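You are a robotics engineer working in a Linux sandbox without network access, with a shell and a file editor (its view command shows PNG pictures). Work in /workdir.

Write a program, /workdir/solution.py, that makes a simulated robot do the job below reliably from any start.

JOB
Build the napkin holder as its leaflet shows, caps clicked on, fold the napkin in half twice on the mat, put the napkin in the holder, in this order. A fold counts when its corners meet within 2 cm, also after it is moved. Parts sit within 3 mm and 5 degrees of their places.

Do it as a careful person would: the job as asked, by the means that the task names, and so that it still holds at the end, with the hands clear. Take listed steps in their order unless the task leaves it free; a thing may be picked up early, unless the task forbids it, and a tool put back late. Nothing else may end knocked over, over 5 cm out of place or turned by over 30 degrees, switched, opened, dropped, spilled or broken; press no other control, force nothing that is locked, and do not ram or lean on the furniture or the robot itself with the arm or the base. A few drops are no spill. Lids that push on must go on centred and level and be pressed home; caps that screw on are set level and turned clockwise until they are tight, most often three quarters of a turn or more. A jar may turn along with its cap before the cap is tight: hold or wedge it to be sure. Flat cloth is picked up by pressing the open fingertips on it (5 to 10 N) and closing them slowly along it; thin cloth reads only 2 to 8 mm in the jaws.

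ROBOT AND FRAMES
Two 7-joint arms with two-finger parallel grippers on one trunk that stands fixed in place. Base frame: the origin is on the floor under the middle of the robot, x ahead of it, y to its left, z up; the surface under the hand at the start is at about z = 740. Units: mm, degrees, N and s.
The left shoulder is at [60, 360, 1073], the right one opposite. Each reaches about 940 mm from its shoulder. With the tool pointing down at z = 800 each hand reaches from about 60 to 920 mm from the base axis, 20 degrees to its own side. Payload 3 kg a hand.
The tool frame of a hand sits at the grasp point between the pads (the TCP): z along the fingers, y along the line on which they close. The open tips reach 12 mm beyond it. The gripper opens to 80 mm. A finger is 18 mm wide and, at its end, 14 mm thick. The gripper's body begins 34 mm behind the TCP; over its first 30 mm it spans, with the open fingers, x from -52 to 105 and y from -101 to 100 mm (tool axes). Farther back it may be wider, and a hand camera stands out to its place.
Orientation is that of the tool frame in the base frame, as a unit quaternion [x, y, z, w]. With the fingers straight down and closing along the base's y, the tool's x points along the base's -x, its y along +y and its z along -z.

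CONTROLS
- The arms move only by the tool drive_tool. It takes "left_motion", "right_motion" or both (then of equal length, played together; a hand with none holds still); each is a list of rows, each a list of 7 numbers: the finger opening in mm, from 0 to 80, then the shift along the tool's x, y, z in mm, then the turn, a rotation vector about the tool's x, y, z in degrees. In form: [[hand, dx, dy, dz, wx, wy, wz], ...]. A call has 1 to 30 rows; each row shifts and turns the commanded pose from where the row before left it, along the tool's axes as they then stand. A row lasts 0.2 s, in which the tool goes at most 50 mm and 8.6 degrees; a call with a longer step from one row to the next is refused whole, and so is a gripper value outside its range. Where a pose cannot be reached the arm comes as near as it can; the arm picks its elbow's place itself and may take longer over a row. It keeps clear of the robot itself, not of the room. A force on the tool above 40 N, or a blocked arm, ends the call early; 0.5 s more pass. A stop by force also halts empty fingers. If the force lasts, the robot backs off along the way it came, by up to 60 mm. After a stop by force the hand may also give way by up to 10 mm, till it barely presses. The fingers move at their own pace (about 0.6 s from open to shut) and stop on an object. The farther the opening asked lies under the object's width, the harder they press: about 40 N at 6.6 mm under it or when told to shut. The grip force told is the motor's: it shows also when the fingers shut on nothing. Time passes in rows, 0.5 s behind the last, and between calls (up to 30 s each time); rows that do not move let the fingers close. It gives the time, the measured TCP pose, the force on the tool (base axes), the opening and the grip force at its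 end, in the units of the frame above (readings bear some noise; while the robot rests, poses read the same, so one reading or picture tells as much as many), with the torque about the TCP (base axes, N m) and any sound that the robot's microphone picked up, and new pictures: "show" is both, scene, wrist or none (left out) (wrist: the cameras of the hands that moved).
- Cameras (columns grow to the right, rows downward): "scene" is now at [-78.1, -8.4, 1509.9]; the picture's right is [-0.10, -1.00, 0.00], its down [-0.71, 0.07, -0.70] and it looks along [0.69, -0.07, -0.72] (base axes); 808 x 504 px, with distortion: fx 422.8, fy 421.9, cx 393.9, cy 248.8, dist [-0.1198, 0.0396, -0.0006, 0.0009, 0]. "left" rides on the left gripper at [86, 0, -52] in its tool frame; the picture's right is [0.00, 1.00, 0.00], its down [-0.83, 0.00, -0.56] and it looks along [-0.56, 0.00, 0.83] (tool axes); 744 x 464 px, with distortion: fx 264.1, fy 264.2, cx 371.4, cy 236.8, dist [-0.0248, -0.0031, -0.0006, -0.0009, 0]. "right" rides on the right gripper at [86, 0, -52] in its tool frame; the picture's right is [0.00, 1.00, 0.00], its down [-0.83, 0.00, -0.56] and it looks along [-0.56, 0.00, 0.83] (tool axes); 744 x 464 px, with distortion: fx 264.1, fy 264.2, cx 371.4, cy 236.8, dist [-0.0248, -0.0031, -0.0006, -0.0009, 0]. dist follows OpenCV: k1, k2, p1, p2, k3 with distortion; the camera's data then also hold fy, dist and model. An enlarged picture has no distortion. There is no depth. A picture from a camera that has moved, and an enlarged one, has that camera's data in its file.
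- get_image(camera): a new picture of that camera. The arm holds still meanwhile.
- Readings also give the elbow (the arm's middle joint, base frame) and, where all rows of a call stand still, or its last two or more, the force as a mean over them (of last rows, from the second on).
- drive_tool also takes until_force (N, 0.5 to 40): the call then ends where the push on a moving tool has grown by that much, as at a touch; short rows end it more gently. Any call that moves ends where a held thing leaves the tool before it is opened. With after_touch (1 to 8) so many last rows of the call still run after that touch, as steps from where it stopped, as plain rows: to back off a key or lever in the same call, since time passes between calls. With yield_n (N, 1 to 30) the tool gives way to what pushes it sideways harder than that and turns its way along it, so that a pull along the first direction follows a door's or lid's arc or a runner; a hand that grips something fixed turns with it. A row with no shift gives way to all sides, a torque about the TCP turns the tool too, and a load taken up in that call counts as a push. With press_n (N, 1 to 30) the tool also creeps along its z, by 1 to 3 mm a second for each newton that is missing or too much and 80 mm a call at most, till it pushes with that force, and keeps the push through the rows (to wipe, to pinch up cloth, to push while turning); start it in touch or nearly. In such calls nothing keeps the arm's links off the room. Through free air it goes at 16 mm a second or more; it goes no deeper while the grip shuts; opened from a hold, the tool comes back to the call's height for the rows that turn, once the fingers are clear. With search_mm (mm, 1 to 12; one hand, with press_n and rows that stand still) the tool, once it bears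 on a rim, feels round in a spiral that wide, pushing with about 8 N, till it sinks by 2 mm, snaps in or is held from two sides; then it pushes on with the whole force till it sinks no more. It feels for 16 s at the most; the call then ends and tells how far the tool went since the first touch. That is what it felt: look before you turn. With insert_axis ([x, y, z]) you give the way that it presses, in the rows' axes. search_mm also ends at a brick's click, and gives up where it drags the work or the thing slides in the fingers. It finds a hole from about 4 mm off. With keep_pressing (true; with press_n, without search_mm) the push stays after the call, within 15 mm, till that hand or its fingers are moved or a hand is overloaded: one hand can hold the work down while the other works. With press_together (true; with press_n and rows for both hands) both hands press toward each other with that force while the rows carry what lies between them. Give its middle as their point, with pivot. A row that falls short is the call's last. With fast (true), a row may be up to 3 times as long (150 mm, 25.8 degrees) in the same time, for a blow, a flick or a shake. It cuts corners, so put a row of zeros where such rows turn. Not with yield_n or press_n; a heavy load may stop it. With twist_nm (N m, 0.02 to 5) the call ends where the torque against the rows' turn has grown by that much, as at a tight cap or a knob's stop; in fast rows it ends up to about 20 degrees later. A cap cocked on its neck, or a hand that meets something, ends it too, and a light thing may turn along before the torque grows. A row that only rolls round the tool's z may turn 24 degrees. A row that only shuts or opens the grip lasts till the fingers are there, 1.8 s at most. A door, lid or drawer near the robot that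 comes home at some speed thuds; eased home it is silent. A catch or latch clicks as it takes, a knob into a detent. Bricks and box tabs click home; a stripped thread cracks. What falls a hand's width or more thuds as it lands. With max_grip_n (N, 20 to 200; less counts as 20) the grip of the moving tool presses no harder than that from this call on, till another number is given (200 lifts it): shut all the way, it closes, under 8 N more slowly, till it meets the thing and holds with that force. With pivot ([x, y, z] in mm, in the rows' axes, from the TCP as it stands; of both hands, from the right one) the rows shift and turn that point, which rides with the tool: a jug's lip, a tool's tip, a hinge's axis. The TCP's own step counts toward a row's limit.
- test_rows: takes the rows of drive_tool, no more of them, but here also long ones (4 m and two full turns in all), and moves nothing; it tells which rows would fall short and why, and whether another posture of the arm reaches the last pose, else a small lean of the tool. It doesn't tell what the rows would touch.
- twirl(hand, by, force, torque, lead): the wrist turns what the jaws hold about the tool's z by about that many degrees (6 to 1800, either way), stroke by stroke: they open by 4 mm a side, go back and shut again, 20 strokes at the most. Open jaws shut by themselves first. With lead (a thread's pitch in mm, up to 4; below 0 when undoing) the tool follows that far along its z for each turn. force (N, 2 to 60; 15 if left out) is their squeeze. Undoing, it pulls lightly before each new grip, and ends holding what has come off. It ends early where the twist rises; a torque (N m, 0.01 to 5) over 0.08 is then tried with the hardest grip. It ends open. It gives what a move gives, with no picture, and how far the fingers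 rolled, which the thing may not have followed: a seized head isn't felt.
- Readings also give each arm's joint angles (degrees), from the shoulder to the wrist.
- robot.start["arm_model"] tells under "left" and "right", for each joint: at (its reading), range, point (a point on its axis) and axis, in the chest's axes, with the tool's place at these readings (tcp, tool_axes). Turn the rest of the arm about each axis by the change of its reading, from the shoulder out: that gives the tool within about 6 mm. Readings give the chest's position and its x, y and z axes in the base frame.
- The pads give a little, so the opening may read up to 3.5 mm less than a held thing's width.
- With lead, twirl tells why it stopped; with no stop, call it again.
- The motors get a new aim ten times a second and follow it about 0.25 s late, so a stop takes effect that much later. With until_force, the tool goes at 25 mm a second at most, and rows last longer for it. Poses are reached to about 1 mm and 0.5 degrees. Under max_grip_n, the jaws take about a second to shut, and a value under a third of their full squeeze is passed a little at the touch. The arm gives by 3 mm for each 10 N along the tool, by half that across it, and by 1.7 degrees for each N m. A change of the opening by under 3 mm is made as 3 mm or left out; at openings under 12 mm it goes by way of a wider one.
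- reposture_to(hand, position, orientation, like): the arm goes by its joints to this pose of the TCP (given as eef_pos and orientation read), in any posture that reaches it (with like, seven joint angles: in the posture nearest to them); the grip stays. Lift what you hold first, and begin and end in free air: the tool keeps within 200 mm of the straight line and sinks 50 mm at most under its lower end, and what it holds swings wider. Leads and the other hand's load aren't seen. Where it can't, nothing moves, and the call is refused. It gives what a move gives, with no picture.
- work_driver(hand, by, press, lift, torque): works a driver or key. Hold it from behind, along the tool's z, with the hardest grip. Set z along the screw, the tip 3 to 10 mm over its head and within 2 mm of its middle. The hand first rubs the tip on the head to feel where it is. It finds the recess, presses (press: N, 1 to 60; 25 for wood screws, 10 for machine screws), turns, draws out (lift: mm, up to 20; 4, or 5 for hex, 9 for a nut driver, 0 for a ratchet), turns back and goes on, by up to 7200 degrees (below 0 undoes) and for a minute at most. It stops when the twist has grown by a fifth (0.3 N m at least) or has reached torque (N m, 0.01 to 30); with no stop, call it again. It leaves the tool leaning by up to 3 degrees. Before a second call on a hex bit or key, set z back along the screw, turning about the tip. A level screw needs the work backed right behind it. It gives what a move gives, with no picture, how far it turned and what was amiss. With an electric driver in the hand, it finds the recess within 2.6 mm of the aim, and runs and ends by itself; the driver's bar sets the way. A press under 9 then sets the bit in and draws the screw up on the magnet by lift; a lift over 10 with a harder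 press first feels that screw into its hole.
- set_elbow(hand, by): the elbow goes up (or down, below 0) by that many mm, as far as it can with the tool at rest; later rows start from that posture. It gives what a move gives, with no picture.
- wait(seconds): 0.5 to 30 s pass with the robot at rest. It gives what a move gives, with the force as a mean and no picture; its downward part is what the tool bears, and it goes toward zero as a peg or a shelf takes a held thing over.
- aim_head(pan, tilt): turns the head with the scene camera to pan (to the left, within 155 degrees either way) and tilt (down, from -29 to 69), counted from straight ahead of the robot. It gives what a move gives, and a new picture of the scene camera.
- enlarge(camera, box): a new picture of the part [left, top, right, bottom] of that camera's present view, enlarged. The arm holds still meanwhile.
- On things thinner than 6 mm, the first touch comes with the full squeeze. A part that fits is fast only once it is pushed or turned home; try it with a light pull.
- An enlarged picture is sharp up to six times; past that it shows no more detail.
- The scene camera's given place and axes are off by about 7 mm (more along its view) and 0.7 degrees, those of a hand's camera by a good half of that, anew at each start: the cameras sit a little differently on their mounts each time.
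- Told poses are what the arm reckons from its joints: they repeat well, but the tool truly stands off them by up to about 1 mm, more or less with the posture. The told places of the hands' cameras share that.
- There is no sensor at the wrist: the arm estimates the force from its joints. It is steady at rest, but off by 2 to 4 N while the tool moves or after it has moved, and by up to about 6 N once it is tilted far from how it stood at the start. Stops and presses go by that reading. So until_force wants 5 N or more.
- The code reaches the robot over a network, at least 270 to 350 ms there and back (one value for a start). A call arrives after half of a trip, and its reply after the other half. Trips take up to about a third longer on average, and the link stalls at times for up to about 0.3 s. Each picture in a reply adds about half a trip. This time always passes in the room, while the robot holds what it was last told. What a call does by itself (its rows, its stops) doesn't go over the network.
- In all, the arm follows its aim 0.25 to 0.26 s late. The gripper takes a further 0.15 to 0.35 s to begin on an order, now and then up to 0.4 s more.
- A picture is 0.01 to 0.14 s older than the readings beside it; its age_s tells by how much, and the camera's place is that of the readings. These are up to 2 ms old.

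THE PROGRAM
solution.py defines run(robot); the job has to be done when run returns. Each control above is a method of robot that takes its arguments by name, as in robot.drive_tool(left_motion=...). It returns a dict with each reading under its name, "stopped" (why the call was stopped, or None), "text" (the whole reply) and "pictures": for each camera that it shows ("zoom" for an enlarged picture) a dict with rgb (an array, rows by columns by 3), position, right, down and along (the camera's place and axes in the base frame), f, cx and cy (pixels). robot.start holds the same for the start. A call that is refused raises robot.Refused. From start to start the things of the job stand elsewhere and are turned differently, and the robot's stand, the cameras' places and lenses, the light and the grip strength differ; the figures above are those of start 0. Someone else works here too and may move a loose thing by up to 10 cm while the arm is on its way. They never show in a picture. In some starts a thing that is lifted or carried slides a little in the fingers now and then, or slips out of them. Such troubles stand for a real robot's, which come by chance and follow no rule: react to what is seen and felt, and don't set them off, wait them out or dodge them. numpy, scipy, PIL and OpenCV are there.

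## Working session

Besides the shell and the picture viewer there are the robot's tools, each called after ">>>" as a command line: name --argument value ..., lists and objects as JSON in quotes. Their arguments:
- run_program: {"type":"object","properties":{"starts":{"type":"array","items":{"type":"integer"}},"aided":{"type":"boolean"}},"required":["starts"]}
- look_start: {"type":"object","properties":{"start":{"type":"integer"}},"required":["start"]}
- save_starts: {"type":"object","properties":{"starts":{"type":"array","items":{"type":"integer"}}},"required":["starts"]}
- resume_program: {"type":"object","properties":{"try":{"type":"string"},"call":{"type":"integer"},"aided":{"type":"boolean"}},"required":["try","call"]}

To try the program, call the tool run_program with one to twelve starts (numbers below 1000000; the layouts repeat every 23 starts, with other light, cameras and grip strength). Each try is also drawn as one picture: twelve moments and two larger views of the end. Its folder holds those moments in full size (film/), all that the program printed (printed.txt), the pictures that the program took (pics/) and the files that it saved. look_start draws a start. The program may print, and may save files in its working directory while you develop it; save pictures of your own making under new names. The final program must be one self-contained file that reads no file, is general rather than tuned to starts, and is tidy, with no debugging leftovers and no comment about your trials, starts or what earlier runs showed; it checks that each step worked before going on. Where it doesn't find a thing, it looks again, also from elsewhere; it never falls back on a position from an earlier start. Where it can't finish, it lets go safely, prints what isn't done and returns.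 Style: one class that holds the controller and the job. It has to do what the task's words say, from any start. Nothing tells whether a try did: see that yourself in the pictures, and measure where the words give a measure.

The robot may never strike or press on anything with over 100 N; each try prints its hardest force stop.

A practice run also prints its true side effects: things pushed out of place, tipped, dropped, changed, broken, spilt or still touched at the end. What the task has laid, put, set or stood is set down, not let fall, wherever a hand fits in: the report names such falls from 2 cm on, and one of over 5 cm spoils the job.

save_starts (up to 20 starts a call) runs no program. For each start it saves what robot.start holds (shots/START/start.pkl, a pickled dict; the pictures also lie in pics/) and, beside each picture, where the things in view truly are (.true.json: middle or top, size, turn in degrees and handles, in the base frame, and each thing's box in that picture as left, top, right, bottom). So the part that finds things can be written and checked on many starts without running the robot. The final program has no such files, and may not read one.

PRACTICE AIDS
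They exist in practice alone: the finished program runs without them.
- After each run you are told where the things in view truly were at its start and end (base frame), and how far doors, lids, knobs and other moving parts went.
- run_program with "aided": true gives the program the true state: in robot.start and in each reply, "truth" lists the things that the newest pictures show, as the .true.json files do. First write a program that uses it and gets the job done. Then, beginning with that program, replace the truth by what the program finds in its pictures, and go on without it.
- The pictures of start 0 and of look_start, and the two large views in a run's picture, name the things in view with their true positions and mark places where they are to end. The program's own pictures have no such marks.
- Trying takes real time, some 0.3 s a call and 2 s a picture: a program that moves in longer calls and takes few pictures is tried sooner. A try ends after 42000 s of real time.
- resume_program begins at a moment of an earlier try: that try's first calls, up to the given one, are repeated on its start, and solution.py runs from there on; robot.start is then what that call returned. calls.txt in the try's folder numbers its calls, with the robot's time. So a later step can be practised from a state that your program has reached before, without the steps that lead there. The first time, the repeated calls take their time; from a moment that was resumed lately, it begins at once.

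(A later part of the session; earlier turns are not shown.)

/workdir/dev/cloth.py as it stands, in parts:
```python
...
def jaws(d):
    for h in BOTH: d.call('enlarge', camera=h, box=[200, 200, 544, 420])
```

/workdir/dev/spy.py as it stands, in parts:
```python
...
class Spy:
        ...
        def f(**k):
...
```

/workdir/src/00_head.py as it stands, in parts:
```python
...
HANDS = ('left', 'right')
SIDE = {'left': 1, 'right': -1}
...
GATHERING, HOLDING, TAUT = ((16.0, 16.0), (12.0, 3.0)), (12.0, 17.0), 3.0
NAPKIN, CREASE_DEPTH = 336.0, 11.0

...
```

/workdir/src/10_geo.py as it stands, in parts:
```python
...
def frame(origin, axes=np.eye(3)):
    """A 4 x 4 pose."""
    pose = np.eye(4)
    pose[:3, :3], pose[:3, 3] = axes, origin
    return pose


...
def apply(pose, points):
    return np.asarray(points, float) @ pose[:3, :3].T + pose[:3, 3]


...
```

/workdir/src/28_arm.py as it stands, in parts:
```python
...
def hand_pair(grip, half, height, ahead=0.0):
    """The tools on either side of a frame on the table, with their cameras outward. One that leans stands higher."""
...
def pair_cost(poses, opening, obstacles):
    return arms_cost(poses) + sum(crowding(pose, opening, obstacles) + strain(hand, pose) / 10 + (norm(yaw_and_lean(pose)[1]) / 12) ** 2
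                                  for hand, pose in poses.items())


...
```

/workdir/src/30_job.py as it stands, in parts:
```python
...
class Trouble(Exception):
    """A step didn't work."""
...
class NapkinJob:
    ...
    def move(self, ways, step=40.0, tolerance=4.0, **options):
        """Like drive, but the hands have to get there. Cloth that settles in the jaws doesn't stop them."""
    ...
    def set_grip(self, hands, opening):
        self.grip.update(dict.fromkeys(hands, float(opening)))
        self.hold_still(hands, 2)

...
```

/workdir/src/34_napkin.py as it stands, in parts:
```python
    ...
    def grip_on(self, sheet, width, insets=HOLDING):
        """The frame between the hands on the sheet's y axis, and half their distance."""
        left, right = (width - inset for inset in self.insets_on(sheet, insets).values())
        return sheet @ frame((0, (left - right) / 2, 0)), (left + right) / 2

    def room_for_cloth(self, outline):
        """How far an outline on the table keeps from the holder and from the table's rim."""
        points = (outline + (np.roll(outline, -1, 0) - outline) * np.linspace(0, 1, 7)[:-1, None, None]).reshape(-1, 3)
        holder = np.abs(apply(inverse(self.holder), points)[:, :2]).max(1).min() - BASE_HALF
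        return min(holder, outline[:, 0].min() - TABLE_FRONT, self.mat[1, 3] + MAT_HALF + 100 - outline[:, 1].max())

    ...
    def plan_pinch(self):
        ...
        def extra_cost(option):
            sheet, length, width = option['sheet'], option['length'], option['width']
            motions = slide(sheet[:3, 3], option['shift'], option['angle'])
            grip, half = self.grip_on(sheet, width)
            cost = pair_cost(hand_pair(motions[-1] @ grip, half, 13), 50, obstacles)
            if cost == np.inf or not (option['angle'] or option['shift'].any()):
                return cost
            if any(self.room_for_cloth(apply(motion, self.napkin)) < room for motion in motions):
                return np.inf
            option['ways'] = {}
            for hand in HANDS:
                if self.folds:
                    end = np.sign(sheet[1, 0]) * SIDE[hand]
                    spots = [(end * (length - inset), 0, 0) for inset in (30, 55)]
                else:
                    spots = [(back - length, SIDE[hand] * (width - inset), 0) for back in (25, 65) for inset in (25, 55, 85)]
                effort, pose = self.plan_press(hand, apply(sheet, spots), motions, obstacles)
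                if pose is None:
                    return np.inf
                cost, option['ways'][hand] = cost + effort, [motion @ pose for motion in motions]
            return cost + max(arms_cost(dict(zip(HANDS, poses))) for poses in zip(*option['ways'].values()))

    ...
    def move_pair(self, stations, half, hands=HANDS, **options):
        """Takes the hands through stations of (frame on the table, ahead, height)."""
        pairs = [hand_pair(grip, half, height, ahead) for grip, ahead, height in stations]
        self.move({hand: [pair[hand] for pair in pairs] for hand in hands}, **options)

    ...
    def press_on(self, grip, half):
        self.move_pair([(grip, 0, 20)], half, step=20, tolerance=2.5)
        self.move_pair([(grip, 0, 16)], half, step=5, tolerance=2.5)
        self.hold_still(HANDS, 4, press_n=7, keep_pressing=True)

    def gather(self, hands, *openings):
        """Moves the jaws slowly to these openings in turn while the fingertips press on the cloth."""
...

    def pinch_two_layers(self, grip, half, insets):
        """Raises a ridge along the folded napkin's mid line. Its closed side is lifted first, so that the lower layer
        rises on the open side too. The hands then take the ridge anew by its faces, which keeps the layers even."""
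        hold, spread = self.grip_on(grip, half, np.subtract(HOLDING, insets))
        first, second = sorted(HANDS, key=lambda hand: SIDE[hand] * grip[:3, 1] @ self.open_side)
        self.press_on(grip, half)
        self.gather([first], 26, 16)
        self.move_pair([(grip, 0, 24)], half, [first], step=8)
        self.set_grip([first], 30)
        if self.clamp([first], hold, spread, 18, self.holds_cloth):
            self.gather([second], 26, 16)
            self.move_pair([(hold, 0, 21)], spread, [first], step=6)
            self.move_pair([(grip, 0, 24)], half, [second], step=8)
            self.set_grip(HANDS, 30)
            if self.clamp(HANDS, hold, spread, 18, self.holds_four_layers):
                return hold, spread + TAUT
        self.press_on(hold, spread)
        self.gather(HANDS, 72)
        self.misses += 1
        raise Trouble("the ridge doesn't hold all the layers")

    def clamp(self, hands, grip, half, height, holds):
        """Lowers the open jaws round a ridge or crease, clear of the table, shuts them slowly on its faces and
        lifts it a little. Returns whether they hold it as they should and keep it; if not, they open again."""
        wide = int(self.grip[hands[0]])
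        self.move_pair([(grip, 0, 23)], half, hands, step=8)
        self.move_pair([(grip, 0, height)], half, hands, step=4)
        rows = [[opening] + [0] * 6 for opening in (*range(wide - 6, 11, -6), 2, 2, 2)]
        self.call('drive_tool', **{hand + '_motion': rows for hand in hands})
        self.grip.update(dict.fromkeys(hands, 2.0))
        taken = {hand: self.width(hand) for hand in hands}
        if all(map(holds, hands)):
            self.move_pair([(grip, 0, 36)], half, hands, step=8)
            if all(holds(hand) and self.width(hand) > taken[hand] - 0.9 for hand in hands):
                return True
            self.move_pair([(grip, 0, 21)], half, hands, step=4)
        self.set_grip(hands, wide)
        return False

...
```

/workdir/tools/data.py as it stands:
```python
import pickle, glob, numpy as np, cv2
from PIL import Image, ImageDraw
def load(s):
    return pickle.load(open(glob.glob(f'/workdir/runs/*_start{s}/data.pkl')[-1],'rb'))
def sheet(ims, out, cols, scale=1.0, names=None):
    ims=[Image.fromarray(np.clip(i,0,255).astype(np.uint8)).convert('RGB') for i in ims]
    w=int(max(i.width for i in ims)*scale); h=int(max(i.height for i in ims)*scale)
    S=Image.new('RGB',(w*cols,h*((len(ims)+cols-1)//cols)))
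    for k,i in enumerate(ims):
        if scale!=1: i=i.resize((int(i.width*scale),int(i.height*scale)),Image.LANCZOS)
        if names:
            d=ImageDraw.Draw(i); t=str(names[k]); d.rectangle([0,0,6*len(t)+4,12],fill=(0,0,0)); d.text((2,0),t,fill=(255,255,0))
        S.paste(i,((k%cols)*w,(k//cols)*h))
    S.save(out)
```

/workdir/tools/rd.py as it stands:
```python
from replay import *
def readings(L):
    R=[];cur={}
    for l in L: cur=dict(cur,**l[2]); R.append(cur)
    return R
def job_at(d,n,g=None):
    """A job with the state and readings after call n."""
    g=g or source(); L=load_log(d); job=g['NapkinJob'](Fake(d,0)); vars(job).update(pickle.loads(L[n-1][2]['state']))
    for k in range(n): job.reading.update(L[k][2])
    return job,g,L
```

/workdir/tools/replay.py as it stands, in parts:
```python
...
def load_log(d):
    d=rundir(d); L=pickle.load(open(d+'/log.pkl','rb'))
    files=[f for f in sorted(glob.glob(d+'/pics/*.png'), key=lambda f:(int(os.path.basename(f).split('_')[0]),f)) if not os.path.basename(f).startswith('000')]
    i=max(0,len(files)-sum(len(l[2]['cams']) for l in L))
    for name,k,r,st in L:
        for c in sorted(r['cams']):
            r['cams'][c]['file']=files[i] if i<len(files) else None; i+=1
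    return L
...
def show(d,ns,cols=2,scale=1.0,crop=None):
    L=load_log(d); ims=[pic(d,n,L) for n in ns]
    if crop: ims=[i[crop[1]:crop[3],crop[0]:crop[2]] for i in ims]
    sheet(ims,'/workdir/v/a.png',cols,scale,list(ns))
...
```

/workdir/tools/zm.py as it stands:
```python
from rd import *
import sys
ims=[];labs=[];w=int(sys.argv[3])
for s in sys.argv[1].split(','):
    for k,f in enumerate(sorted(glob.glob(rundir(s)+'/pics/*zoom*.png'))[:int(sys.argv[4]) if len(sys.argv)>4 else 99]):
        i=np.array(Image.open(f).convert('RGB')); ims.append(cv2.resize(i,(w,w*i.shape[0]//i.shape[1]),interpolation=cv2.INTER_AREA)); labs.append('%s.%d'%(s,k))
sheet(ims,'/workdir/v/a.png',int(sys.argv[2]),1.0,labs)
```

>>> run_program --starts '[356,358,363,365,334,344,325,327]' --aided true

```text
start 356: the program ran to its end; ended at 361 s after 160 calls; force stops 0; side effects: none; picture: runs/242_start356/film.png
truly, at the start (base frame, mm): holder middle [589.0, -80.0, 768.0], turned -74.0 degrees; snowflake panel middle [560.0, -292.0, 764.0], turned 9.0 degrees; lettered panel middle [565.0, -327.0, 764.0], turned 9.0 degrees; snowflake panel middle [570.0, -363.0, 764.0], turned 9.0 degrees; lettered panel middle [576.0, -399.0, 764.0], turned 9.0 degrees; snow cap middle [816.0, -70.0, 750.0], turned -71.0 degrees; snow cap middle [781.0, -256.0, 750.0], turned 163.0 degrees; snow cap middle [786.0, -186.0, 750.0], turned 69.0 degrees; snow cap middle [726.0, -364.0, 750.0], turned 39.0 degrees; napkin middle [720.0, 311.0, 741.0], its own corners [[541.0, 466.0, 741.0], [563.0, 135.0, 741.0], [898.0, 163.0, 741.0], [877.0, 480.0, 741.0]], 98% lying open; mat top [710.0, 260.0, 740.0], turned 90.0 degrees; holder top [589.0, -80.0, 748.0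], turned 106.0 degrees; panel rest middle [568.0, -345.0, 748.0], turned -81.0 degrees; long snowflake arm middle [585.0, -472.0, 746.0], turned -3.0 degrees; long snowflake arm middle [585.0, -538.0, 746.0], turned 1.0 degrees
truly, at the end (base frame, mm): holder middle [589.0, -80.0, 768.0], turned -74.0 degrees; snowflake panel middle [560.0, -292.0, 764.0], turned 9.0 degrees; lettered panel middle [565.0, -327.0, 764.0], turned 9.0 degrees; snowflake panel middle [570.0, -363.0, 764.0], turned 9.0 degrees; lettered panel middle [576.0, -399.0, 764.0], turned 9.0 degrees; snow cap middle [816.0, -70.0, 750.0], turned -71.0 degrees; snow cap middle [781.0, -256.0, 750.0], turned 163.0 degrees; snow cap middle [786.0, -186.0, 750.0], turned 69.0 degrees; snow cap middle [726.0, -364.0, 750.0], turned 39.0 degrees; napkin middle [618.0, 232.0, 743.0], its own corners [[701.0, 302.0, 741.0], [718.0, 286.0, 741.0], [725.0, 278.0, 742.0], [723.0, 270.0, 742.0]], 27% lying open; mat top [710.0, 260.0, 740.0], turned 90.0 degrees; holder top [589.0, -80.0, 748.0], turned 106.0 degrees
the jaws don't hold all the layers
the jaws don't hold all the layers
calls 160 time 361

start 358: the program ran to its end; ended at 326 s after 134 calls; force stops 0; side effects: none; picture: runs/242_start358/film.png
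truly, at the start (base frame, mm): holder middle [584.0, -102.0, 768.0], turned 94.0 degrees; snowflake panel middle [618.0, -285.0, 764.0], turned -1.0 degrees; lettered panel middle [617.0, -321.0, 764.0], turned -1.0 degrees; snowflake panel middle [617.0, -357.0, 764.0], turned -1.0 degrees; lettered panel middle [616.0, -393.0, 764.0], turned -1.0 degrees; snow cap middle [786.0, -245.0, 750.0], turned 57.0 degrees; snow cap middle [756.0, -46.0, 750.0], turned -103.0 degrees; snow cap middle [773.0, -317.0, 750.0], turned -164.0 degrees; snow cap middle [794.0, -91.0, 750.0], turned -114.0 degrees; napkin middle [742.0, 318.0, 741.0], its own corners [[548.0, 453.0, 741.0], [605.0, 124.0, 741.0], [935.0, 189.0, 741.0], [879.0, 503.0, 741.0]], 98% lying open; mat top [710.0, 260.0, 740.0], turned 90.0 degrees; holder top [584.0, -102.0, 748.0], turned -86.0 degrees; panel rest middle [617.0, -339.0, 748.0], turned -91.0 degrees; long snowflake arm middle [585.0, -472.0, 746.0], turned -3.0 degrees
truly, at the end (base frame, mm): holder middle [584.0, -102.0, 768.0], turned 94.0 degrees; snowflake panel middle [618.0, -285.0, 764.0], turned -1.0 degrees; lettered panel middle [617.0, -321.0, 764.0], turned -1.0 degrees; snowflake panel middle [617.0, -357.0, 764.0], turned -1.0 degrees; lettered panel middle [616.0, -393.0, 764.0], turned -1.0 degrees; snow cap middle [786.0, -245.0, 750.0], turned 57.0 degrees; snow cap middle [756.0, -46.0, 750.0], turned -103.0 degrees; snow cap middle [773.0, -317.0, 750.0], turned -164.0 degrees; snow cap middle [794.0, -91.0, 750.0], turned -114.0 degrees; napkin middle [624.0, 204.0, 742.0], its own corners [[728.0, 253.0, 743.0], [724.0, 253.0, 741.0], [726.0, 252.0, 741.0], [725.0, 249.0, 742.0]], 26% lying open; mat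 top [710.0, 260.0, 740.0], turned 90.0 degrees; holder top [584.0, -102.0, 748.0], turned -86.0 degrees
calls 134 time 325

start 363: the program ran to its end; ended at 339 s after 145 calls; force stops 0; side effects: none; picture: runs/242_start363/film.png
truly, at the start (base frame, mm): holder middle [610.0, -100.0, 768.0], turned -88.0 degrees; snowflake panel middle [564.0, -292.0, 764.0], turned 3.0 degrees; lettered panel middle [566.0, -328.0, 764.0], turned 3.0 degrees; snowflake panel middle [568.0, -364.0, 764.0], turned 3.0 degrees; lettered panel middle [569.0, -400.0, 764.0], turned 3.0 degrees; snow cap middle [768.0, -100.0, 750.0], turned -75.0 degrees; snow cap middle [806.0, -149.0, 750.0], turned -164.0 degrees; snow cap middle [722.0, -350.0, 750.0], turned -90.0 degrees; snow cap middle [786.0, -252.0, 750.0], turned -52.0 degrees; napkin middle [680.0, 280.0, 741.0], its own corners [[533.0, 466.0, 741.0], [493.0, 135.0, 741.0], [828.0, 101.0, 741.0], [865.0, 418.0, 741.0]], 98% lying open; mat top [710.0, 260.0, 740.0], turned 90.0 degrees; holder top [610.0, -100.0, 748.0], turned 92.0 degrees; panel rest middle [567.0, -346.0, 748.0], turned -87.0 degrees; long snowflake arm middle [585.0, -472.0, 746.0], turned -3.0 degrees; long snowflake arm middle [585.0, -538.0, 746.0], turned 1.0 degrees; long snowflake arm middle [735.0, -472.0, 746.0], turned 3.0 degrees
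truly, at the end (base frame, mm): holder middle [610.0, -100.0, 768.0], turned -88.0 degrees; snowflake panel middle [564.0, -292.0, 764.0], turned 3.0 degrees; lettered panel middle [566.0, -328.0, 764.0], turned 3.0 degrees; snowflake panel middle [568.0, -364.0, 764.0], turned 3.0 degrees; lettered panel middle [569.0, -400.0, 764.0], turned 3.0 degrees; snow cap middle [768.0, -100.0, 750.0], turned -75.0 degrees; snow cap middle [806.0, -149.0, 750.0], turned -164.0 degrees; snow cap middle [722.0, -350.0, 750.0], turned -90.0 degrees; snow cap middle [786.0, -252.0, 750.0], turned -52.0 degrees; napkin middle [629.0, 202.0, 742.0], its own corners [[733.0, 250.0, 743.0], [730.0, 251.0, 741.0], [730.0, 250.0, 741.0], [728.0, 247.0, 742.0]], 26% lying open; mat top [710.0, 260.0, 740.0], turned 90.0 degrees; holder top [610.0, -100.0, 748.0], turned 92.0 degrees
the jaws don't hold the napkin
calls 145 time 338

start 365: the program ran to its end; ended at 325 s after 140 calls; force stops 0; side effects: none; picture: runs/242_start365/film.png
truly, at the start (base frame, mm): holder middle [583.0, -13.0, 768.0], turned -89.0 degrees; snowflake panel middle [632.0, -189.0, 764.0], turned -1.0 degrees; lettered panel middle [632.0, -225.0, 764.0], turned -1.0 degrees; snowflake panel middle [631.0, -261.0, 764.0], turned -1.0 degrees; lettered panel middle [631.0, -297.0, 764.0], turned -1.0 degrees; snow cap middle [798.0, -160.0, 750.0], turned -34.0 degrees; snow cap middle [748.0, 88.0, 750.0], turned -34.0 degrees; snow cap middle [804.0, -2.0, 750.0], turned -66.0 degrees; snow cap middle [756.0, -130.0, 750.0], turned -89.0 degrees; napkin middle [740.0, 377.0, 741.0], its own corners [[532.0, 490.0, 741.0], [624.0, 170.0, 741.0], [946.0, 269.0, 741.0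], [857.0, 575.0, 741.0]], 98% lying open; mat top [710.0, 360.0, 740.0], turned 90.0 degrees; holder top [583.0, -13.0, 748.0], turned 91.0 degrees; panel rest middle [632.0, -243.0, 748.0], turned -91.0 degrees; long snowflake arm middle [585.0, -372.0, 746.0], turned -3.0 degrees; long snowflake arm middle [735.0, -372.0, 746.0], turned 3.0 degrees; long snowflake arm middle [585.0, -438.0, 746.0], turned 1.0 degrees
truly, at the end (base frame, mm): holder middle [583.0, -13.0, 768.0], turned -89.0 degrees; snowflake panel middle [632.0, -189.0, 764.0], turned -1.0 degrees; lettered panel middle [632.0, -225.0, 764.0], turned -1.0 degrees; snowflake panel middle [631.0, -261.0, 764.0], turned -1.0 degrees; lettered panel middle [631.0, -297.0, 764.0], turned -1.0 degrees; snow cap middle [798.0, -160.0, 750.0], turned -34.0 degrees; snow cap middle [748.0, 88.0, 750.0], turned -34.0 degrees; snow cap middle [804.0, -2.0, 750.0], turned -66.0 degrees; snow cap middle [756.0, -130.0, 750.0], turned -89.0 degrees; napkin middle [639.0, 266.0, 742.0], its own corners [[744.0, 313.0, 743.0], [738.0, 314.0, 741.0], [741.0, 311.0, 741.0], [740.0, 312.0, 742.0]], 27% lying open; mat top [710.0, 360.0, 740.0], turned 90.0 degrees; holder top [583.0, -13.0, 748.0], turned 91.0 degrees
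calls 140 time 324

start 334: the program ran to its end; ended at 310 s after 135 calls; force stops 0; side effects: none; picture: runs/242_start334/film.png
truly, at the start (base frame, mm): holder middle [615.0, -285.0, 768.0], turned 86.0 degrees; snowflake panel middle [530.0, -481.0, 764.0], turned -18.0 degrees; lettered panel middle [519.0, -516.0, 764.0], turned -18.0 degrees; snowflake panel middle [509.0, -550.0, 764.0], turned -18.0 degrees; lettered panel middle [498.0, -584.0, 764.0], turned -18.0 degrees; snow cap middle [782.0, -181.0, 750.0], turned -86.0 degrees; snow cap middle [780.0, -228.0, 750.0], turned -61.0 degrees; snow cap middle [799.0, -310.0, 750.0], turned -96.0 degrees; snow cap middle [798.0, -431.0, 750.0], turned 54.0 degrees; napkin middle [750.0, 99.0, 741.0], its own corners [[564.0, 245.0, 741.0], [601.0, -86.0, 741.0], [935.0, -42.0, 741.0], [899.0, 275.0, 741.0]], 98% lying open; mat top [710.0, 60.0, 740.0], turned 90.0 degrees; holder top [615.0, -285.0, 748.0], turned -94.0 degrees; panel rest middle [514.0, -533.0, 748.0], turned -108.0 degrees; long snowflake arm middle [585.0, -672.0, 746.0], turned -3.0 degrees
truly, at the end (base frame, mm): holder middle [615.0, -285.0, 768.0], turned 86.0 degrees; snowflake panel middle [530.0, -481.0, 764.0], turned -18.0 degrees; lettered panel middle [519.0, -516.0, 764.0], turned -18.0 degrees; snowflake panel middle [509.0, -550.0, 764.0], turned -18.0 degrees; lettered panel middle [498.0, -584.0, 764.0], turned -18.0 degrees; snow cap middle [782.0, -181.0, 750.0], turned -86.0 degrees; snow cap middle [780.0, -228.0, 750.0], turned -61.0 degrees; snow cap middle [799.0, -310.0, 750.0], turned -96.0 degrees; snow cap middle [798.0, -431.0, 750.0], turned 54.0 degrees;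 napkin middle [609.0, 40.0, 742.0], its own corners [[690.0, 122.0, 743.0], [686.0, 120.0, 741.0], [688.0, 119.0, 741.0], [686.0, 118.0, 742.0]], 26% lying open; mat top [710.0, 60.0, 740.0], turned 90.0 degrees; holder top [615.0, -285.0, 748.0], turned -94.0 degrees
calls 135 time 309

start 344: the program ran to its end; ended at 401 s after 162 calls; force stops 0; side effects: none; picture: runs/242_start344/film.png
truly, at the start (base frame, mm): holder middle [552.0, 15.0, 768.0], turned -90.0 degrees; snowflake panel middle [624.0, -185.0, 764.0], turned 7.0 degrees; lettered panel middle [628.0, -221.0, 764.0], turned 7.0 degrees; snowflake panel middle [633.0, -256.0, 764.0], turned 7.0 degrees; lettered panel middle [637.0, -292.0, 764.0], turned 7.0 degrees; snow cap middle [754.0, 8.0, 750.0], turned -136.0 degrees; snow cap middle [736.0, -58.0, 750.0], turned 61.0 degrees; snow cap middle [788.0, -140.0, 750.0], turned -112.0 degrees; snow cap middle [807.0, -231.0, 750.0], turned 27.0 degrees; napkin middle [719.0, 405.0, 741.0], its own corners [[491.0, 471.0, 741.0], [652.0, 180.0, 741.0], [943.0, 346.0, 741.0], [791.0, 624.0, 741.0]], 98% lying open; mat top [710.0, 360.0, 740.0], turned 90.0 degrees; holder top [552.0, 15.0, 748.0], turned 90.0 degrees; panel rest middle [630.0, -238.0, 748.0], turned -83.0 degrees; long snowflake arm middle [585.0, -372.0, 746.0], turned -3.0 degrees; long snowflake arm middle [585.0, -438.0, 746.0], turned 1.0 degrees; long snowflake arm middle [735.0, -372.0, 746.0], turned 3.0 degrees
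truly, at the end (base frame, mm): holder middle [552.0, 15.0, 768.0], turned -90.0 degrees; snowflake panel middle [624.0, -185.0, 764.0], turned 7.0 degrees; lettered panel middle [628.0, -221.0, 764.0], turned 7.0 degrees; snowflake panel middle [633.0, -256.0, 764.0], turned 7.0 degrees; lettered panel middle [637.0, -292.0, 764.0], turned 7.0 degrees; snow cap middle [754.0, 8.0, 750.0], turned -136.0 degrees; snow cap middle [736.0, -58.0, 750.0], turned 61.0 degrees; snow cap middle [788.0, -140.0, 750.0], turned -112.0 degrees; snow cap middle [807.0, -231.0, 750.0], turned 27.0 degrees; napkin middle [589.0, 285.0, 743.0], its own corners [[673.0, 360.0, 741.0], [672.0, 357.0, 741.0], [688.0, 341.0, 741.0], [686.0, 340.0, 742.0]], 27% lying open; mat top [710.0, 360.0, 740.0], turned 90.0 degrees; holder top [552.0, 15.0, 748.0], turned 90.0 degrees
the jaws don't hold all the layers
the jaws don't hold all the layers
calls 162 time 401

start 325: the program ran to its end; ended at 350 s after 144 calls; force stops 0; side effects: none; picture: runs/242_start325/film.png
truly, at the start (base frame, mm): holder middle [586.0, 24.0, 768.0], turned -92.0 degrees; snowflake panel middle [652.0, -188.0, 764.0], turned -30.0 degrees; lettered panel middle [634.0, -219.0, 764.0], turned -30.0 degrees; snowflake panel middle [616.0, -250.0, 764.0], turned -30.0 degrees; lettered panel middle [598.0, -282.0, 764.0], turned -30.0 degrees; snow cap middle [815.0, 125.0, 750.0], turned 83.0 degrees; snow cap middle [769.0, 58.0, 750.0], turned -125.0 degrees; snow cap middle [773.0, -55.0, 750.0], turned 3.0 degrees; snow cap middle [790.0, -113.0, 750.0], turned 80.0 degrees; napkin middle [710.0, 361.0, 741.0], its own corners [[525.0, 508.0, 741.0], [560.0, 177.0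, 741.0], [894.0, 219.0, 741.0], [859.0, 536.0, 741.0]], 98% lying open; mat top [710.0, 360.0, 740.0], turned 90.0 degrees; holder top [586.0, 24.0, 748.0], turned 88.0 degrees; panel rest middle [625.0, -235.0, 748.0], turned -120.0 degrees; long snowflake arm middle [585.0, -372.0, 746.0], turned -3.0 degrees; long snowflake arm middle [585.0, -438.0, 746.0], turned 1.0 degrees; long snowflake arm middle [735.0, -372.0, 746.0], turned 3.0 degrees
truly, at the end (base frame, mm): holder middle [586.0, 24.0, 768.0], turned -92.0 degrees; snowflake panel middle [652.0, -188.0, 764.0], turned -30.0 degrees; lettered panel middle [634.0, -219.0, 764.0], turned -30.0 degrees; snowflake panel middle [616.0, -250.0, 764.0], turned -30.0 degrees; lettered panel middle [598.0, -282.0, 764.0], turned -30.0 degrees; snow cap middle [815.0, 125.0, 750.0], turned 83.0 degrees; snow cap middle [769.0, 58.0, 750.0], turned -125.0 degrees; snow cap middle [773.0, -55.0, 750.0], turned 3.0 degrees; snow cap middle [790.0, -113.0, 750.0], turned 80.0 degrees; napkin middle [616.0, 295.0, 742.0], its own corners [[710.0, 360.0, 744.0], [704.0, 359.0, 741.0], [709.0, 358.0, 742.0], [708.0, 358.0, 743.0]], 26% lying open; mat top [710.0, 360.0, 740.0], turned 90.0 degrees; holder top [586.0, 24.0, 748.0], turned 88.0 degrees
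calls 144 time 350

start 327: the program ran to its end; ended at 276 s after 125 calls; force stops 0; side effects: none; picture: runs/242_start327/film.png
truly, at the start (base frame, mm): holder middle [647.0, -97.0, 768.0], turned -84.0 degrees; snowflake panel middle [649.0, -290.0, 764.0], turned -9.0 degrees; lettered panel middle [643.0, -326.0, 764.0], turned -9.0 degrees; snowflake panel middle [638.0, -361.0, 764.0], turned -9.0 degrees; lettered panel middle [632.0, -397.0, 764.0], turned -9.0 degrees; snow cap middle [814.0, -24.0, 750.0], turned -109.0 degrees; snow cap middle [816.0, 42.0, 750.0], turned -106.0 degrees; snow cap middle [813.0, -125.0, 750.0], turned -93.0 degrees; snow cap middle [798.0, -356.0, 750.0], turned 149.0 degrees; napkin middle [652.0, 278.0, 741.0], its own corners [[496.0, 456.0, 741.0], [472.0, 123.0, 741.0], [808.0, 105.0, 741.0], [831.0, 424.0, 741.0]], 98% lying open; mat top [710.0, 260.0, 740.0], turned 90.0 degrees; holder top [647.0, -97.0, 748.0], turned 96.0 degrees; panel rest middle [640.0, -344.0, 748.0], turned -99.0 degrees; long snowflake arm middle [585.0, -472.0, 746.0], turned -3.0 degrees
truly, at the end (base frame, mm): holder middle [647.0, -97.0, 768.0], turned -84.0 degrees; snowflake panel middle [649.0, -290.0, 764.0], turned -9.0 degrees; lettered panel middle [643.0, -326.0, 764.0], turned -9.0 degrees; snowflake panel middle [638.0, -361.0, 764.0], turned -9.0 degrees; lettered panel middle [632.0, -397.0, 764.0], turned -9.0 degrees; snow cap middle [814.0, -24.0, 750.0], turned -109.0 degrees; snow cap middle [816.0, 42.0, 750.0], turned -106.0 degrees; snow cap middle [813.0, -125.0, 750.0], turned -93.0 degrees; napkin middle [633.0, 234.0, 742.0], its own corners [[738.0, 281.0, 743.0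], [733.0, 282.0, 741.0], [736.0, 281.0, 741.0], [734.0, 279.0, 742.0]], 26% lying open; mat top [710.0, 260.0, 740.0], turned 90.0 degrees; holder top [647.0, -97.0, 748.0], turned 96.0 degrees; star ornament pack middle [550.0, 760.0, 778.0], turned -90.0 degrees
calls 125 time 275
```

```bash
cd /workdir; for d in runs/242_*; do echo "$(basename $d | cut -c10-) $(cat $d/summary.txt)"; done; cd tools; python zm.py 356,344,365,325,358,334,363,327 4 380 2
```

```text
325 V8,34,36 f6 P@84 [154,-148,-146,150] (4.3,9/3.8,11) e7[3,-4,0,0]t17 (4.1,8/4.0,8) e6[4,-2,3,2]t16
327 V8,40,24 f6 P@67 [154,-151,-150,150] (4.6,9/4.0,7) e6[1,-5,0,-2]t16 (4.4,8/4.2,6) e5[4,-1,2,1]t14
334 V0,32,24 f7 P@77 [159,-155,-154,154] (5.1,12/3.6,8) e6[2,-4,0,-2]t16 (4.2,14/3.9,10) e5[2,-2,0,-2]t13
344 V0,40,36 f8 P@82 [149,-143,-144,145] (3.2,6/3.7,9) e25[-16,-23,-3,-2]t34 !jaws don't hold #138 !jaws don't hold #161 !ep failed again #162
356 V0,40,36 f6 P@77 [148,-151,-148,144] (3.5,7/3.8,7) e19[-19,-17,-7,-6]t26 !jaws don't hold #134 !jaws don't hold #159 !ep failed again #160
358 V0,32,24 f7 P@77 [161,-155,-155,155] (4.6,15/2.5,44) e7[3,-4,1,0]t16 (4.6,14/2.3,44) e5[2,-2,0,1]t14
363 V8,40,24 !jaws don't hold #34 f9 P@87 [154,-151,-151,147] (3.9,15/3.6,11) e10[4,-6,-1,-2]t17 (4.2,15/2.5,38) e5[3,0,0,0]t14
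365 V8,34,36 f7 P@83 [159,-150,-148,156] (4.3,10/4.0,9) e7[1,-6,0,-1]t17 (4.0,10/4.0,8) e6[4,-2,2,0]t16
```

View /workdir/v/a.png

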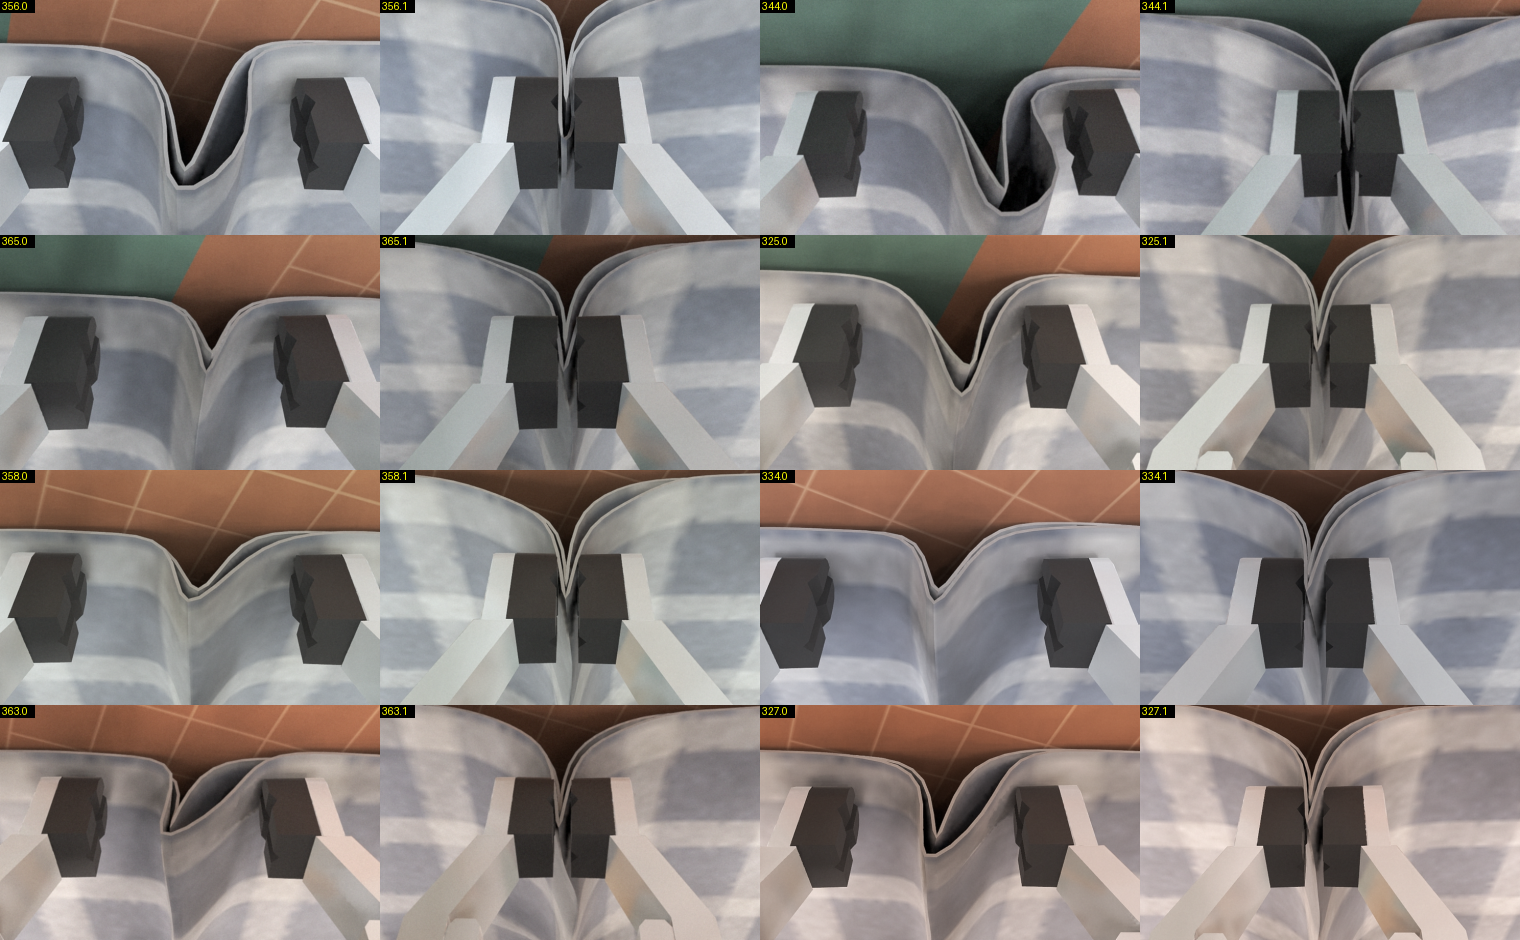

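```bash
cd /workdir/tools; cat ed.py; cat > e.py <<'EOF'
from ed import *
import re
p='/workdir/src/34_napkin.py'; s=open(p).read()
a=s.index('    def pinch_two_layers'); b=s.index('    def clamp(')
s=s[:a]+'''    def pinch_two_layers(self, grip, half, insets):
        """Raises a ridge along the folded napkin's mid line. Fingertips gather both layers only on its closed side.
        When the napkin is drawn by that side, its halves swing in, and both layers rise between the other jaws."""
        hold, spread = self.grip_on(grip, half, np.subtract(HOLDING, insets))
        leader, drawn = self.drawing(hold)
        self.press_on(grip, half)
        self.gather([leader], 26, 16)
        self.move_pair([(grip, 0, 24)], half, [leader], step=8)
        self.set_grip([leader], 30)
        if self.clamp([leader], hold, spread, 18, self.holds_cloth):
            self.move({hand: [hand_pair(place, spread, 24 if hand == leader else 19)[hand] for place in (hold, drawn @ hold)]
                       for hand in HANDS}, step=8)
            hold, self.napkin = drawn @ hold, apply(drawn, self.napkin)
            self.move_pair([(hold, 0, 21)], spread, step=6)
            self.set_grip(HANDS, 30)
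            if self.clamp(HANDS, hold, spread, 18, self.holds_four_layers):
                return hold, spread + TAUT
        self.press_on(hold, spread)
        self.gather(HANDS, 72)
        self.misses += 1
        raise Trouble("the ridge doesn't hold all the layers")

'''+s[b:]
s=s.replace('''    def room_for_cloth(self''','''    def drawing(self, sheet):
        """The hand on the closed side of the sheet, and the motion by which it draws the napkin that way."""
        leader = min(HANDS, key=lambda hand: SIDE[hand] * sheet[:3, 1] @ self.open_side)
        return leader, frame(self.folds * DRAW * SIDE[leader] * sheet[:3, 1])

    def room_for_cloth(self''')
s=s.replace('''            cost = pair_cost(hand_pair(motions[-1] @ grip, half, 13), 50, obstacles)
            if cost == np.inf or not (option['angle'] or option['shift'].any()):
                return cost
            if any(self.room_for_cloth(apply(motion, self.napkin)) < room for motion in motions):
                return np.inf
''','''            drawn = motions[-1] @ self.drawing(sheet)[1]
            if any(self.room_for_cloth(apply(motion, self.napkin)) < room for motion in (drawn, *motions)):
                return np.inf
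            cost = max(pair_cost(hand_pair(motion @ grip, half, height), 50, obstacles) for motion, height in ((motions[-1], 13), (drawn, 18)))
            if cost == np.inf or not (option['angle'] or option['shift'].any()):
                return cost
''')
open(p,'w').write(s)
p='/workdir/src/00_head.py'; s=open(p).read()
s=s.replace("NAPKIN, CREASE_DEPTH = 336.0, 11.0","NAPKIN, CREASE_DEPTH, DRAW = 336.0, 11.0, 32.0")
open(p,'w').write(s)
EOF
python e.py; cd ..; cat runs/240_start356/summary.txt | cut -c1-700; grep -n "" runs/240_start356/spy.txt | grep -E "#(22[0-9]|23[0-9]|24[0-9]) " | cut -d: -f2- | cut -c1-190; ls runs/240_start356/pics | tail -70 | head -24 | tr '\n' ' '; sed -n 1,60p tools/rd.py
```

```text
def sub(path, old, new, count=1):
    path = '/workdir/' + (path if '.' in path else 'src/%s.py' % path); s = open(path).read(); assert s.count(old) >= 1, (path, old); open(path, 'w').write(s.replace(old, new, count))
def between(path, a, b, new):
    path = '/workdir/' + (path if '.' in path else 'src/%s.py' % path); s = open(path).read(); i = s.index(a); j = s.index(b, i) if b else len(s); open(path, 'w').write(s[:i] + new + s[j:])
!panel has shifted in fingers#30 peg7 peg8 clk5 peg9 clk6 peg7 clk5 BUILT@205 drag LAID[-1,y-29] z19 e104 top28 x[147,154,150,66] | drag -11 None !ridge doesn't hold all layers#291 !ridge doesn't hold all layers#331 None !ridge doesn't hold all layers#369 None !ridge doesn't hold all layers#407 None !ridge doesn't hold all layers#447 None None !ridge doesn't hold all layers#486 9 -7 -8 !ridge doesn't hold all layers#525 8 -10 !ridge doesn't hold all layers#563 11 -8 !ridge doesn't hold all layers#601 11 -7 !ridge doesn't hold all layers#641 !a step failed again and again#643 caps[798,798,799,798] panels[]
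#220 g>drag press_n=4 l [447.8, 380.3, 753.7] w20.2 F[-2, 1, 2] r [466.5, 106.2, 754.3] w20.0 F[1, 2, 2]
#221 drag>rise  l [448.1, 380.6, 858.4] w20.2 F[0, 1, 0] r [466.6, 105.8, 858.5] w20.0 F[0, 0, -2]
#222 park>travel  r [478.6, -700.4, 1020.1] w20.0 F[1, 0, -2]
#223 views>travel  l [499.0, 252.3, 1070.1] w20.2 F[0, 1, 0]
#224 see_napkin>views camera=left
#224    track track_holder sup 0.91 step [ 0.6   1.47  0.87 -0.13 -0.01  0.62]
#225 hover_over_napkin>travel  l [588.8, 403.6, 898.5] w50.2 F[-1, 1, 0] r [611.1, 105.7, 901.8] w50.0 F[1, 0, -1]
#226 fold>hover_over_napkin  l [590.0, 403.1, 850.2] w50.2 F[-1, 1, 1] r [611.7, 106.6, 850.9] w50.0 F[1, -2, -1]
#227 fold>hover_over_napkin camera=left
#228 fold>hover_over_napkin camera=right
#229 fit_to_edges>move_pair  l [590.2, 403.7, 789.8] w50.2 F[-1, 1, 0] r [610.9, 104.5, 789.6] w50.0 F[-1, 0, 1]
#230 fold>fit_to_edges camera=left
#231 fold>fit_to_edges camera=right
#232 press_on>move_pair  l [590.5, 403.2, 760.4] w50.2 F[-2, 0, 0] r [610.7, 105.1, 760.1] w50.0 F[1, -1, 2]
#233 press_on>move_pair  l [591.2, 403.5, 756.1] w50.2 F[-1, 0, 2] r [609.8, 105.1, 755.7] w50.0 F[1, -1, 0]
#234 pinch_one_layer>press_on press_n=7 keep_pressing=True l [591.4, 402.6, 753.5] w50.2 F[-2, 0, 5] r [610.5, 105.7, 754.6] w50.0 F[0, -2, 7]
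#235 pinch_one_layer>gather press_n=7 keep_pressing=True l [591.7, 402.8, 753.5] w24.3 F[-2, 0, 7] r [610.6, 105.9, 754.6] w24.8 F[2, 0, 6]
#236 pinch_one_layer>gather press_n=7 keep_pressing=True l [591.6, 402.4, 753.5] w2.3 F[-1, 1, 7] r [610.5, 106.0, 754.6] w2.3 F[-2, -1, 8]
#237 carry_cloth>move_pair  l [592.5, 404.5, 943.3] w2.3 F[-1, 0, 0] r [610.6, 104.7, 941.3] w2.3 F[0, 0, 0]
#238 carry_cloth>move_pair  l [579.0, 498.4, 944.5] w2.3 F[-1, 0, 0] r [429.3, 239.4, 944.9] w2.3 F[-1, -2, 2]
#239 lay_cloth>move_pair  l [578.7, 497.8, 918.1] w2.3 F[-1, 0, 0] r [429.0, 240.1, 918.8] w2.3 F[0, -1, 1]
#240 g>lay_cloth  l [578.8, 498.1, 918.0] w2.3 F[-2, 0, 1] r [429.3, 240.3, 919.0] w2.3 F[0, 0, 1]
#241 lay_cloth>move_pair  l [770.2, 388.4, 761.9] w2.3 F[-2, 0, 0] r [621.6, 129.4, 762.2] w2.3 F[0, 0, 1]
#242 lay_cloth>move_pair  l [800.2, 370.4, 758.4] w2.3 F[-1, 0, 0] r [650.3, 112.4, 758.1] w2.3 F[-1, 1, -1]
#243 lay_cloth>set_grip  l [800.2, 370.4, 758.4] w12.3 F[-1, 0, 0] r [650.2, 112.5, 758.6] w12.3 F[0, 0, 0]
#244 lay_cloth>move_pair  l [800.4, 370.6, 782.8] w30.2 F[-1, 1, 0] r [650.9, 112.6, 783.0] w30.3 F[-1, 0, -2]
#245 lay_cloth>rise  l [799.5, 370.7, 869.5] w30.2 F[0, 1, -1] r [650.3, 111.8, 870.0] w30.3 F[0, -1, -1]
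#246 spread_now>corners_now camera=left
#247 park>travel  r [480.3, -700.6, 1016.9] w30.3 F[3, -2, -1]
#248 views>travel  l [563.7, 275.9, 1070.2] w30.2 F[-1, 1, -1]
#249 see_napkin>views camera=left
#249    track track_holder sup 0.92 step [0.78 1.06 0.76 0.04 0.01 0.55]
428_left.json 428_left.png 429_right.json 429_right.png 431_left.json 431_left.png 432_right.json 432_right.png 465_left.json 465_left.png 469_left.json 469_left.png 470_right.json 470_right.png 472_left.json 472_left.png 473_right.json 473_right.png 506_left.json 506_left.png 511_left.json 511_left.png 512_right.json 512_right.png from replay import *
def readings(L):
    R=[];cur={}
    for l in L: cur=dict(cur,**l[2]); R.append(cur)
    return R
def job_at(d,n,g=None):
    """A job with the state and readings after call n."""
    g=g or source(); L=load_log(d); job=g['NapkinJob'](Fake(d,0)); vars(job).update(pickle.loads(L[n-1][2]['state']))
    for k in range(n): job.reading.update(L[k][2])
    return job,g,L
```

```bash
cd /workdir/tools; ls ../runs/240_start356/pics | grep -E "^2[2-5].*png" | tr '\n' ' '; cat > e.py <<'EOF'
from rd import *
d='/workdir/runs/240_start356/pics/'
fs=[f for f in sorted(glob.glob(d+'2[2-5]*.png'))]
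pick=[f for f in fs if int(f.split('/')[-1][:3]) in (223,224,225,245,246,247,248,249,250)][:3]
sheet([np.array(Image.open(f).convert('RGB'))[20:380,140:640] for f in pick],'/workdir/v/a.png',3,1.0,[f.split('/')[-1] for f in pick])
EOF
python e.py
```

```text
220_right.png 222_right.png 224_right.png 231_right.png 233_right.png 241_right.png 247_scene.png 248_scene.png 250_left.png 255_left.png 256_right.png 
```

```bash
cd /workdir/tools; sed -n 1,200p replay.py | grep -E "^def " ; grep -E "^def " rd.py; cat > e.py <<'EOF'
from rd import *
d='/workdir/runs/240_start356'
L=load_log(d); print([ (n+1,L[n][1]) for n in range(205,275) if L[n][0]=='get_image'])
EOF
python e.py; grep -n "def pic" -A12 *.py | head -30
```

```text
def rundir(s):
def load_log(d):
def source():
def replay(d,upto=None,g=None):
def pic(d,n,L=None):
def truth(r,name): return [t for t in r.get('truth') or [] if t['name']==name and 'centre' in t]
def show(d,ns,cols=2,scale=1.0,crop=None):
def view_at(job,g,L,n):
def draw(g,v,outline,pose,scale=2,img=None,col=(255,0,0)):
def readings(L):
def job_at(d,n,g=None):
[(209, {'camera': 'scene'}), (211, {'camera': 'left'}), (216, {'camera': 'left'}), (217, {'camera': 'right'}), (224, {'camera': 'left'}), (227, {'camera': 'left'}), (228, {'camera': 'right'}), (230, {'camera': 'left'}), (231, {'camera': 'right'}), (246, {'camera': 'left'}), (249, {'camera': 'left'}), (251, {'camera': 'left'}), (254, {'camera': 'left'}), (255, {'camera': 'right'}), (263, {'camera': 'left'}), (268, {'camera': 'left'}), (269, {'camera': 'right'}), (271, {'camera': 'left'}), (272, {'camera': 'right'})]
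replay.py:38:def pic(d,n,L=None):
replay.py-39-    L=L or load_log(d)
replay.py-40-    while not L[n-1][2]['cams']: n-=1
replay.py-41-    return np.array(Image.open(list(L[n-1][2]['cams'].values())[0]['file']).convert('RGB'))
replay.py-42-def truth(r,name): return [t for t in r.get('truth') or [] if t['name']==name and 'centre' in t]
replay.py-43-def show(d,ns,cols=2,scale=1.0,crop=None):
replay.py-44-    L=load_log(d); ims=[pic(d,n,L) for n in ns]
replay.py-45-    if crop: ims=[i[crop[1]:crop[3],crop[0]:crop[2]] for i in ims]
replay.py-46-    sheet(ims,'/workdir/v/a.png',cols,scale,list(ns))
replay.py-47-def view_at(job,g,L,n):
replay.py-48-    """The view of logged call n, with the job's present calibration."""
replay.py-49-    class R:
replay.py-50-        def get_image(s,camera): return {'pictures':{camera:dict(L[n-1][2]['cams'][camera],rgb=pic(None,n,L))}}
```

```bash
cd /workdir/tools; python -c "
from rd import *
show('/workdir/runs/240_start356',[224,246,249,263],2,1.4,(130,0,640,340))"; grep -n "def find_napkin" -A32 ../src/27_find.py; grep -n "def has_sides" -A8 ../src/*.py; grep -n "def napkin_plan" -A16 ../src/27_find.py
```

```text
60:def find_napkin(view, middle, half):
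61-    """The four corners of the napkin's outline, counterclockwise, and the share of its rim that lies on
62-    straight sides between them. None if the view doesn't show all four sides."""
63-    places, cloth, seen = napkin_plan(view, middle, half)
64-    rim = places[cloth & ~ndimage.binary_erosion(cloth) & ndimage.binary_erosion(seen, iterations=6)]
65-    if len(rim) < 100:
66-        return None
67-    corners = np.c_[cv2.boxPoints(cv2.minAreaRect(np.float32(rim[:, :2]))), np.full(4, TABLE)]
68-    for tolerance in (25, 12, 6, 4):
69-        lines, straight = [], np.zeros(len(rim), bool)
70-        for a, b in sides_of(corners):
71-            along, aside, _ = apply(inverse(frame(a, spin(bearing(b - a)))), rim).T
72-            straight |= np.abs(aside) < tolerance
73-            near = rim[(np.abs(aside) < tolerance) & (along > tolerance) & (along < norm(b - a) - tolerance)]
74-            if len(near) < 15:
75-                return None
76-            dx, dy, x, y = cv2.fitLine(np.float32(near[:, :2]), cv2.DIST_L1, 0, 0.01, 0.01).ravel()
77-            lines.append(np.cross((x, y, 1), (dx, dy, 0)))
78-        meetings = np.cross(np.roll(lines, 1, 0), lines)
79-        corners[:, :2] = meetings[:, :2] / meetings[:, 2:]
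80-    return corners, straight.mean()
81-
82-
83-def napkin_lies_at(view, corners):
84-    """Whether each side of the napkin that lies near a hand's camera is where these corners put it."""
85-    places, cloth, seen = napkin_plan(view, corners.mean(0)[:2], 260)
86-    depths = np.array([(places - a) @ heading(bearing(b - a) + 90) for a, b in sides_of(corners)])
87-    depth = depths.min(0)
88-    local = apply(inverse(frame(at(view['tool'][:3, 3], TABLE), spin(yaw_of(view['tool'])))), places)
89-    band = seen & (np.abs(depth) > 7) & (np.abs(depth) < 19) & (norm(local) < 200) & (local[..., 0] > -90)
90-    sides = [band & (depths.argmin(0) == side) for side in range(4)]
91-    return all(np.mean(cloth[side] == (depth[side] > 0)) > 0.72 for side in sides if side.sum() > 500)
92-
../src/27_find.py:55:def has_sides(corners, short, long):
../src/27_find.py-56-    lengths = sorted(norm(b - a) for a, b in sides_of(corners))
../src/27_find.py-57-    return np.abs(vec(*lengths) - (short, short, long, long)).max() < 20
../src/27_find.py-58-
../src/27_find.py-59-
../src/27_find.py-60-def find_napkin(view, middle, half):
../src/27_find.py-61-    """The four corners of the napkin's outline, counterclockwise, and the share of its rim that lies on
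../src/27_find.py-62-    straight sides between them. None if the view doesn't show all four sides."""
../src/27_find.py-63-    places, cloth, seen = napkin_plan(view, middle, half)
43:def napkin_plan(view, middle, half, ground=TABLE):
44-    """The places of a plan of the view, which of them the napkin covers, and which of them are seen."""
45-    places, tint, seen = plan(view, ground + 2, middle, half, 1.5)
46-    labels, count = ndimage.label(ndimage.binary_opening(has_colour(tint, 'white', 'check', 'blue') & seen, iterations=3))
47-    checks = np.bincount(labels[has_colour(tint, 'check')], minlength=count + 2)[1:]
48-    return places, ndimage.binary_fill_holes(labels == 1 + checks.argmax()) & (checks.max() > 200), seen
49-
50-
51-def sides_of(corners):
52-    return zip(corners, np.roll(corners, -1, 0))
53-
54-
55-def has_sides(corners, short, long):
56-    lengths = sorted(norm(b - a) for a, b in sides_of(corners))
57-    return np.abs(vec(*lengths) - (short, short, long, long)).max() < 20
58-
59-
```

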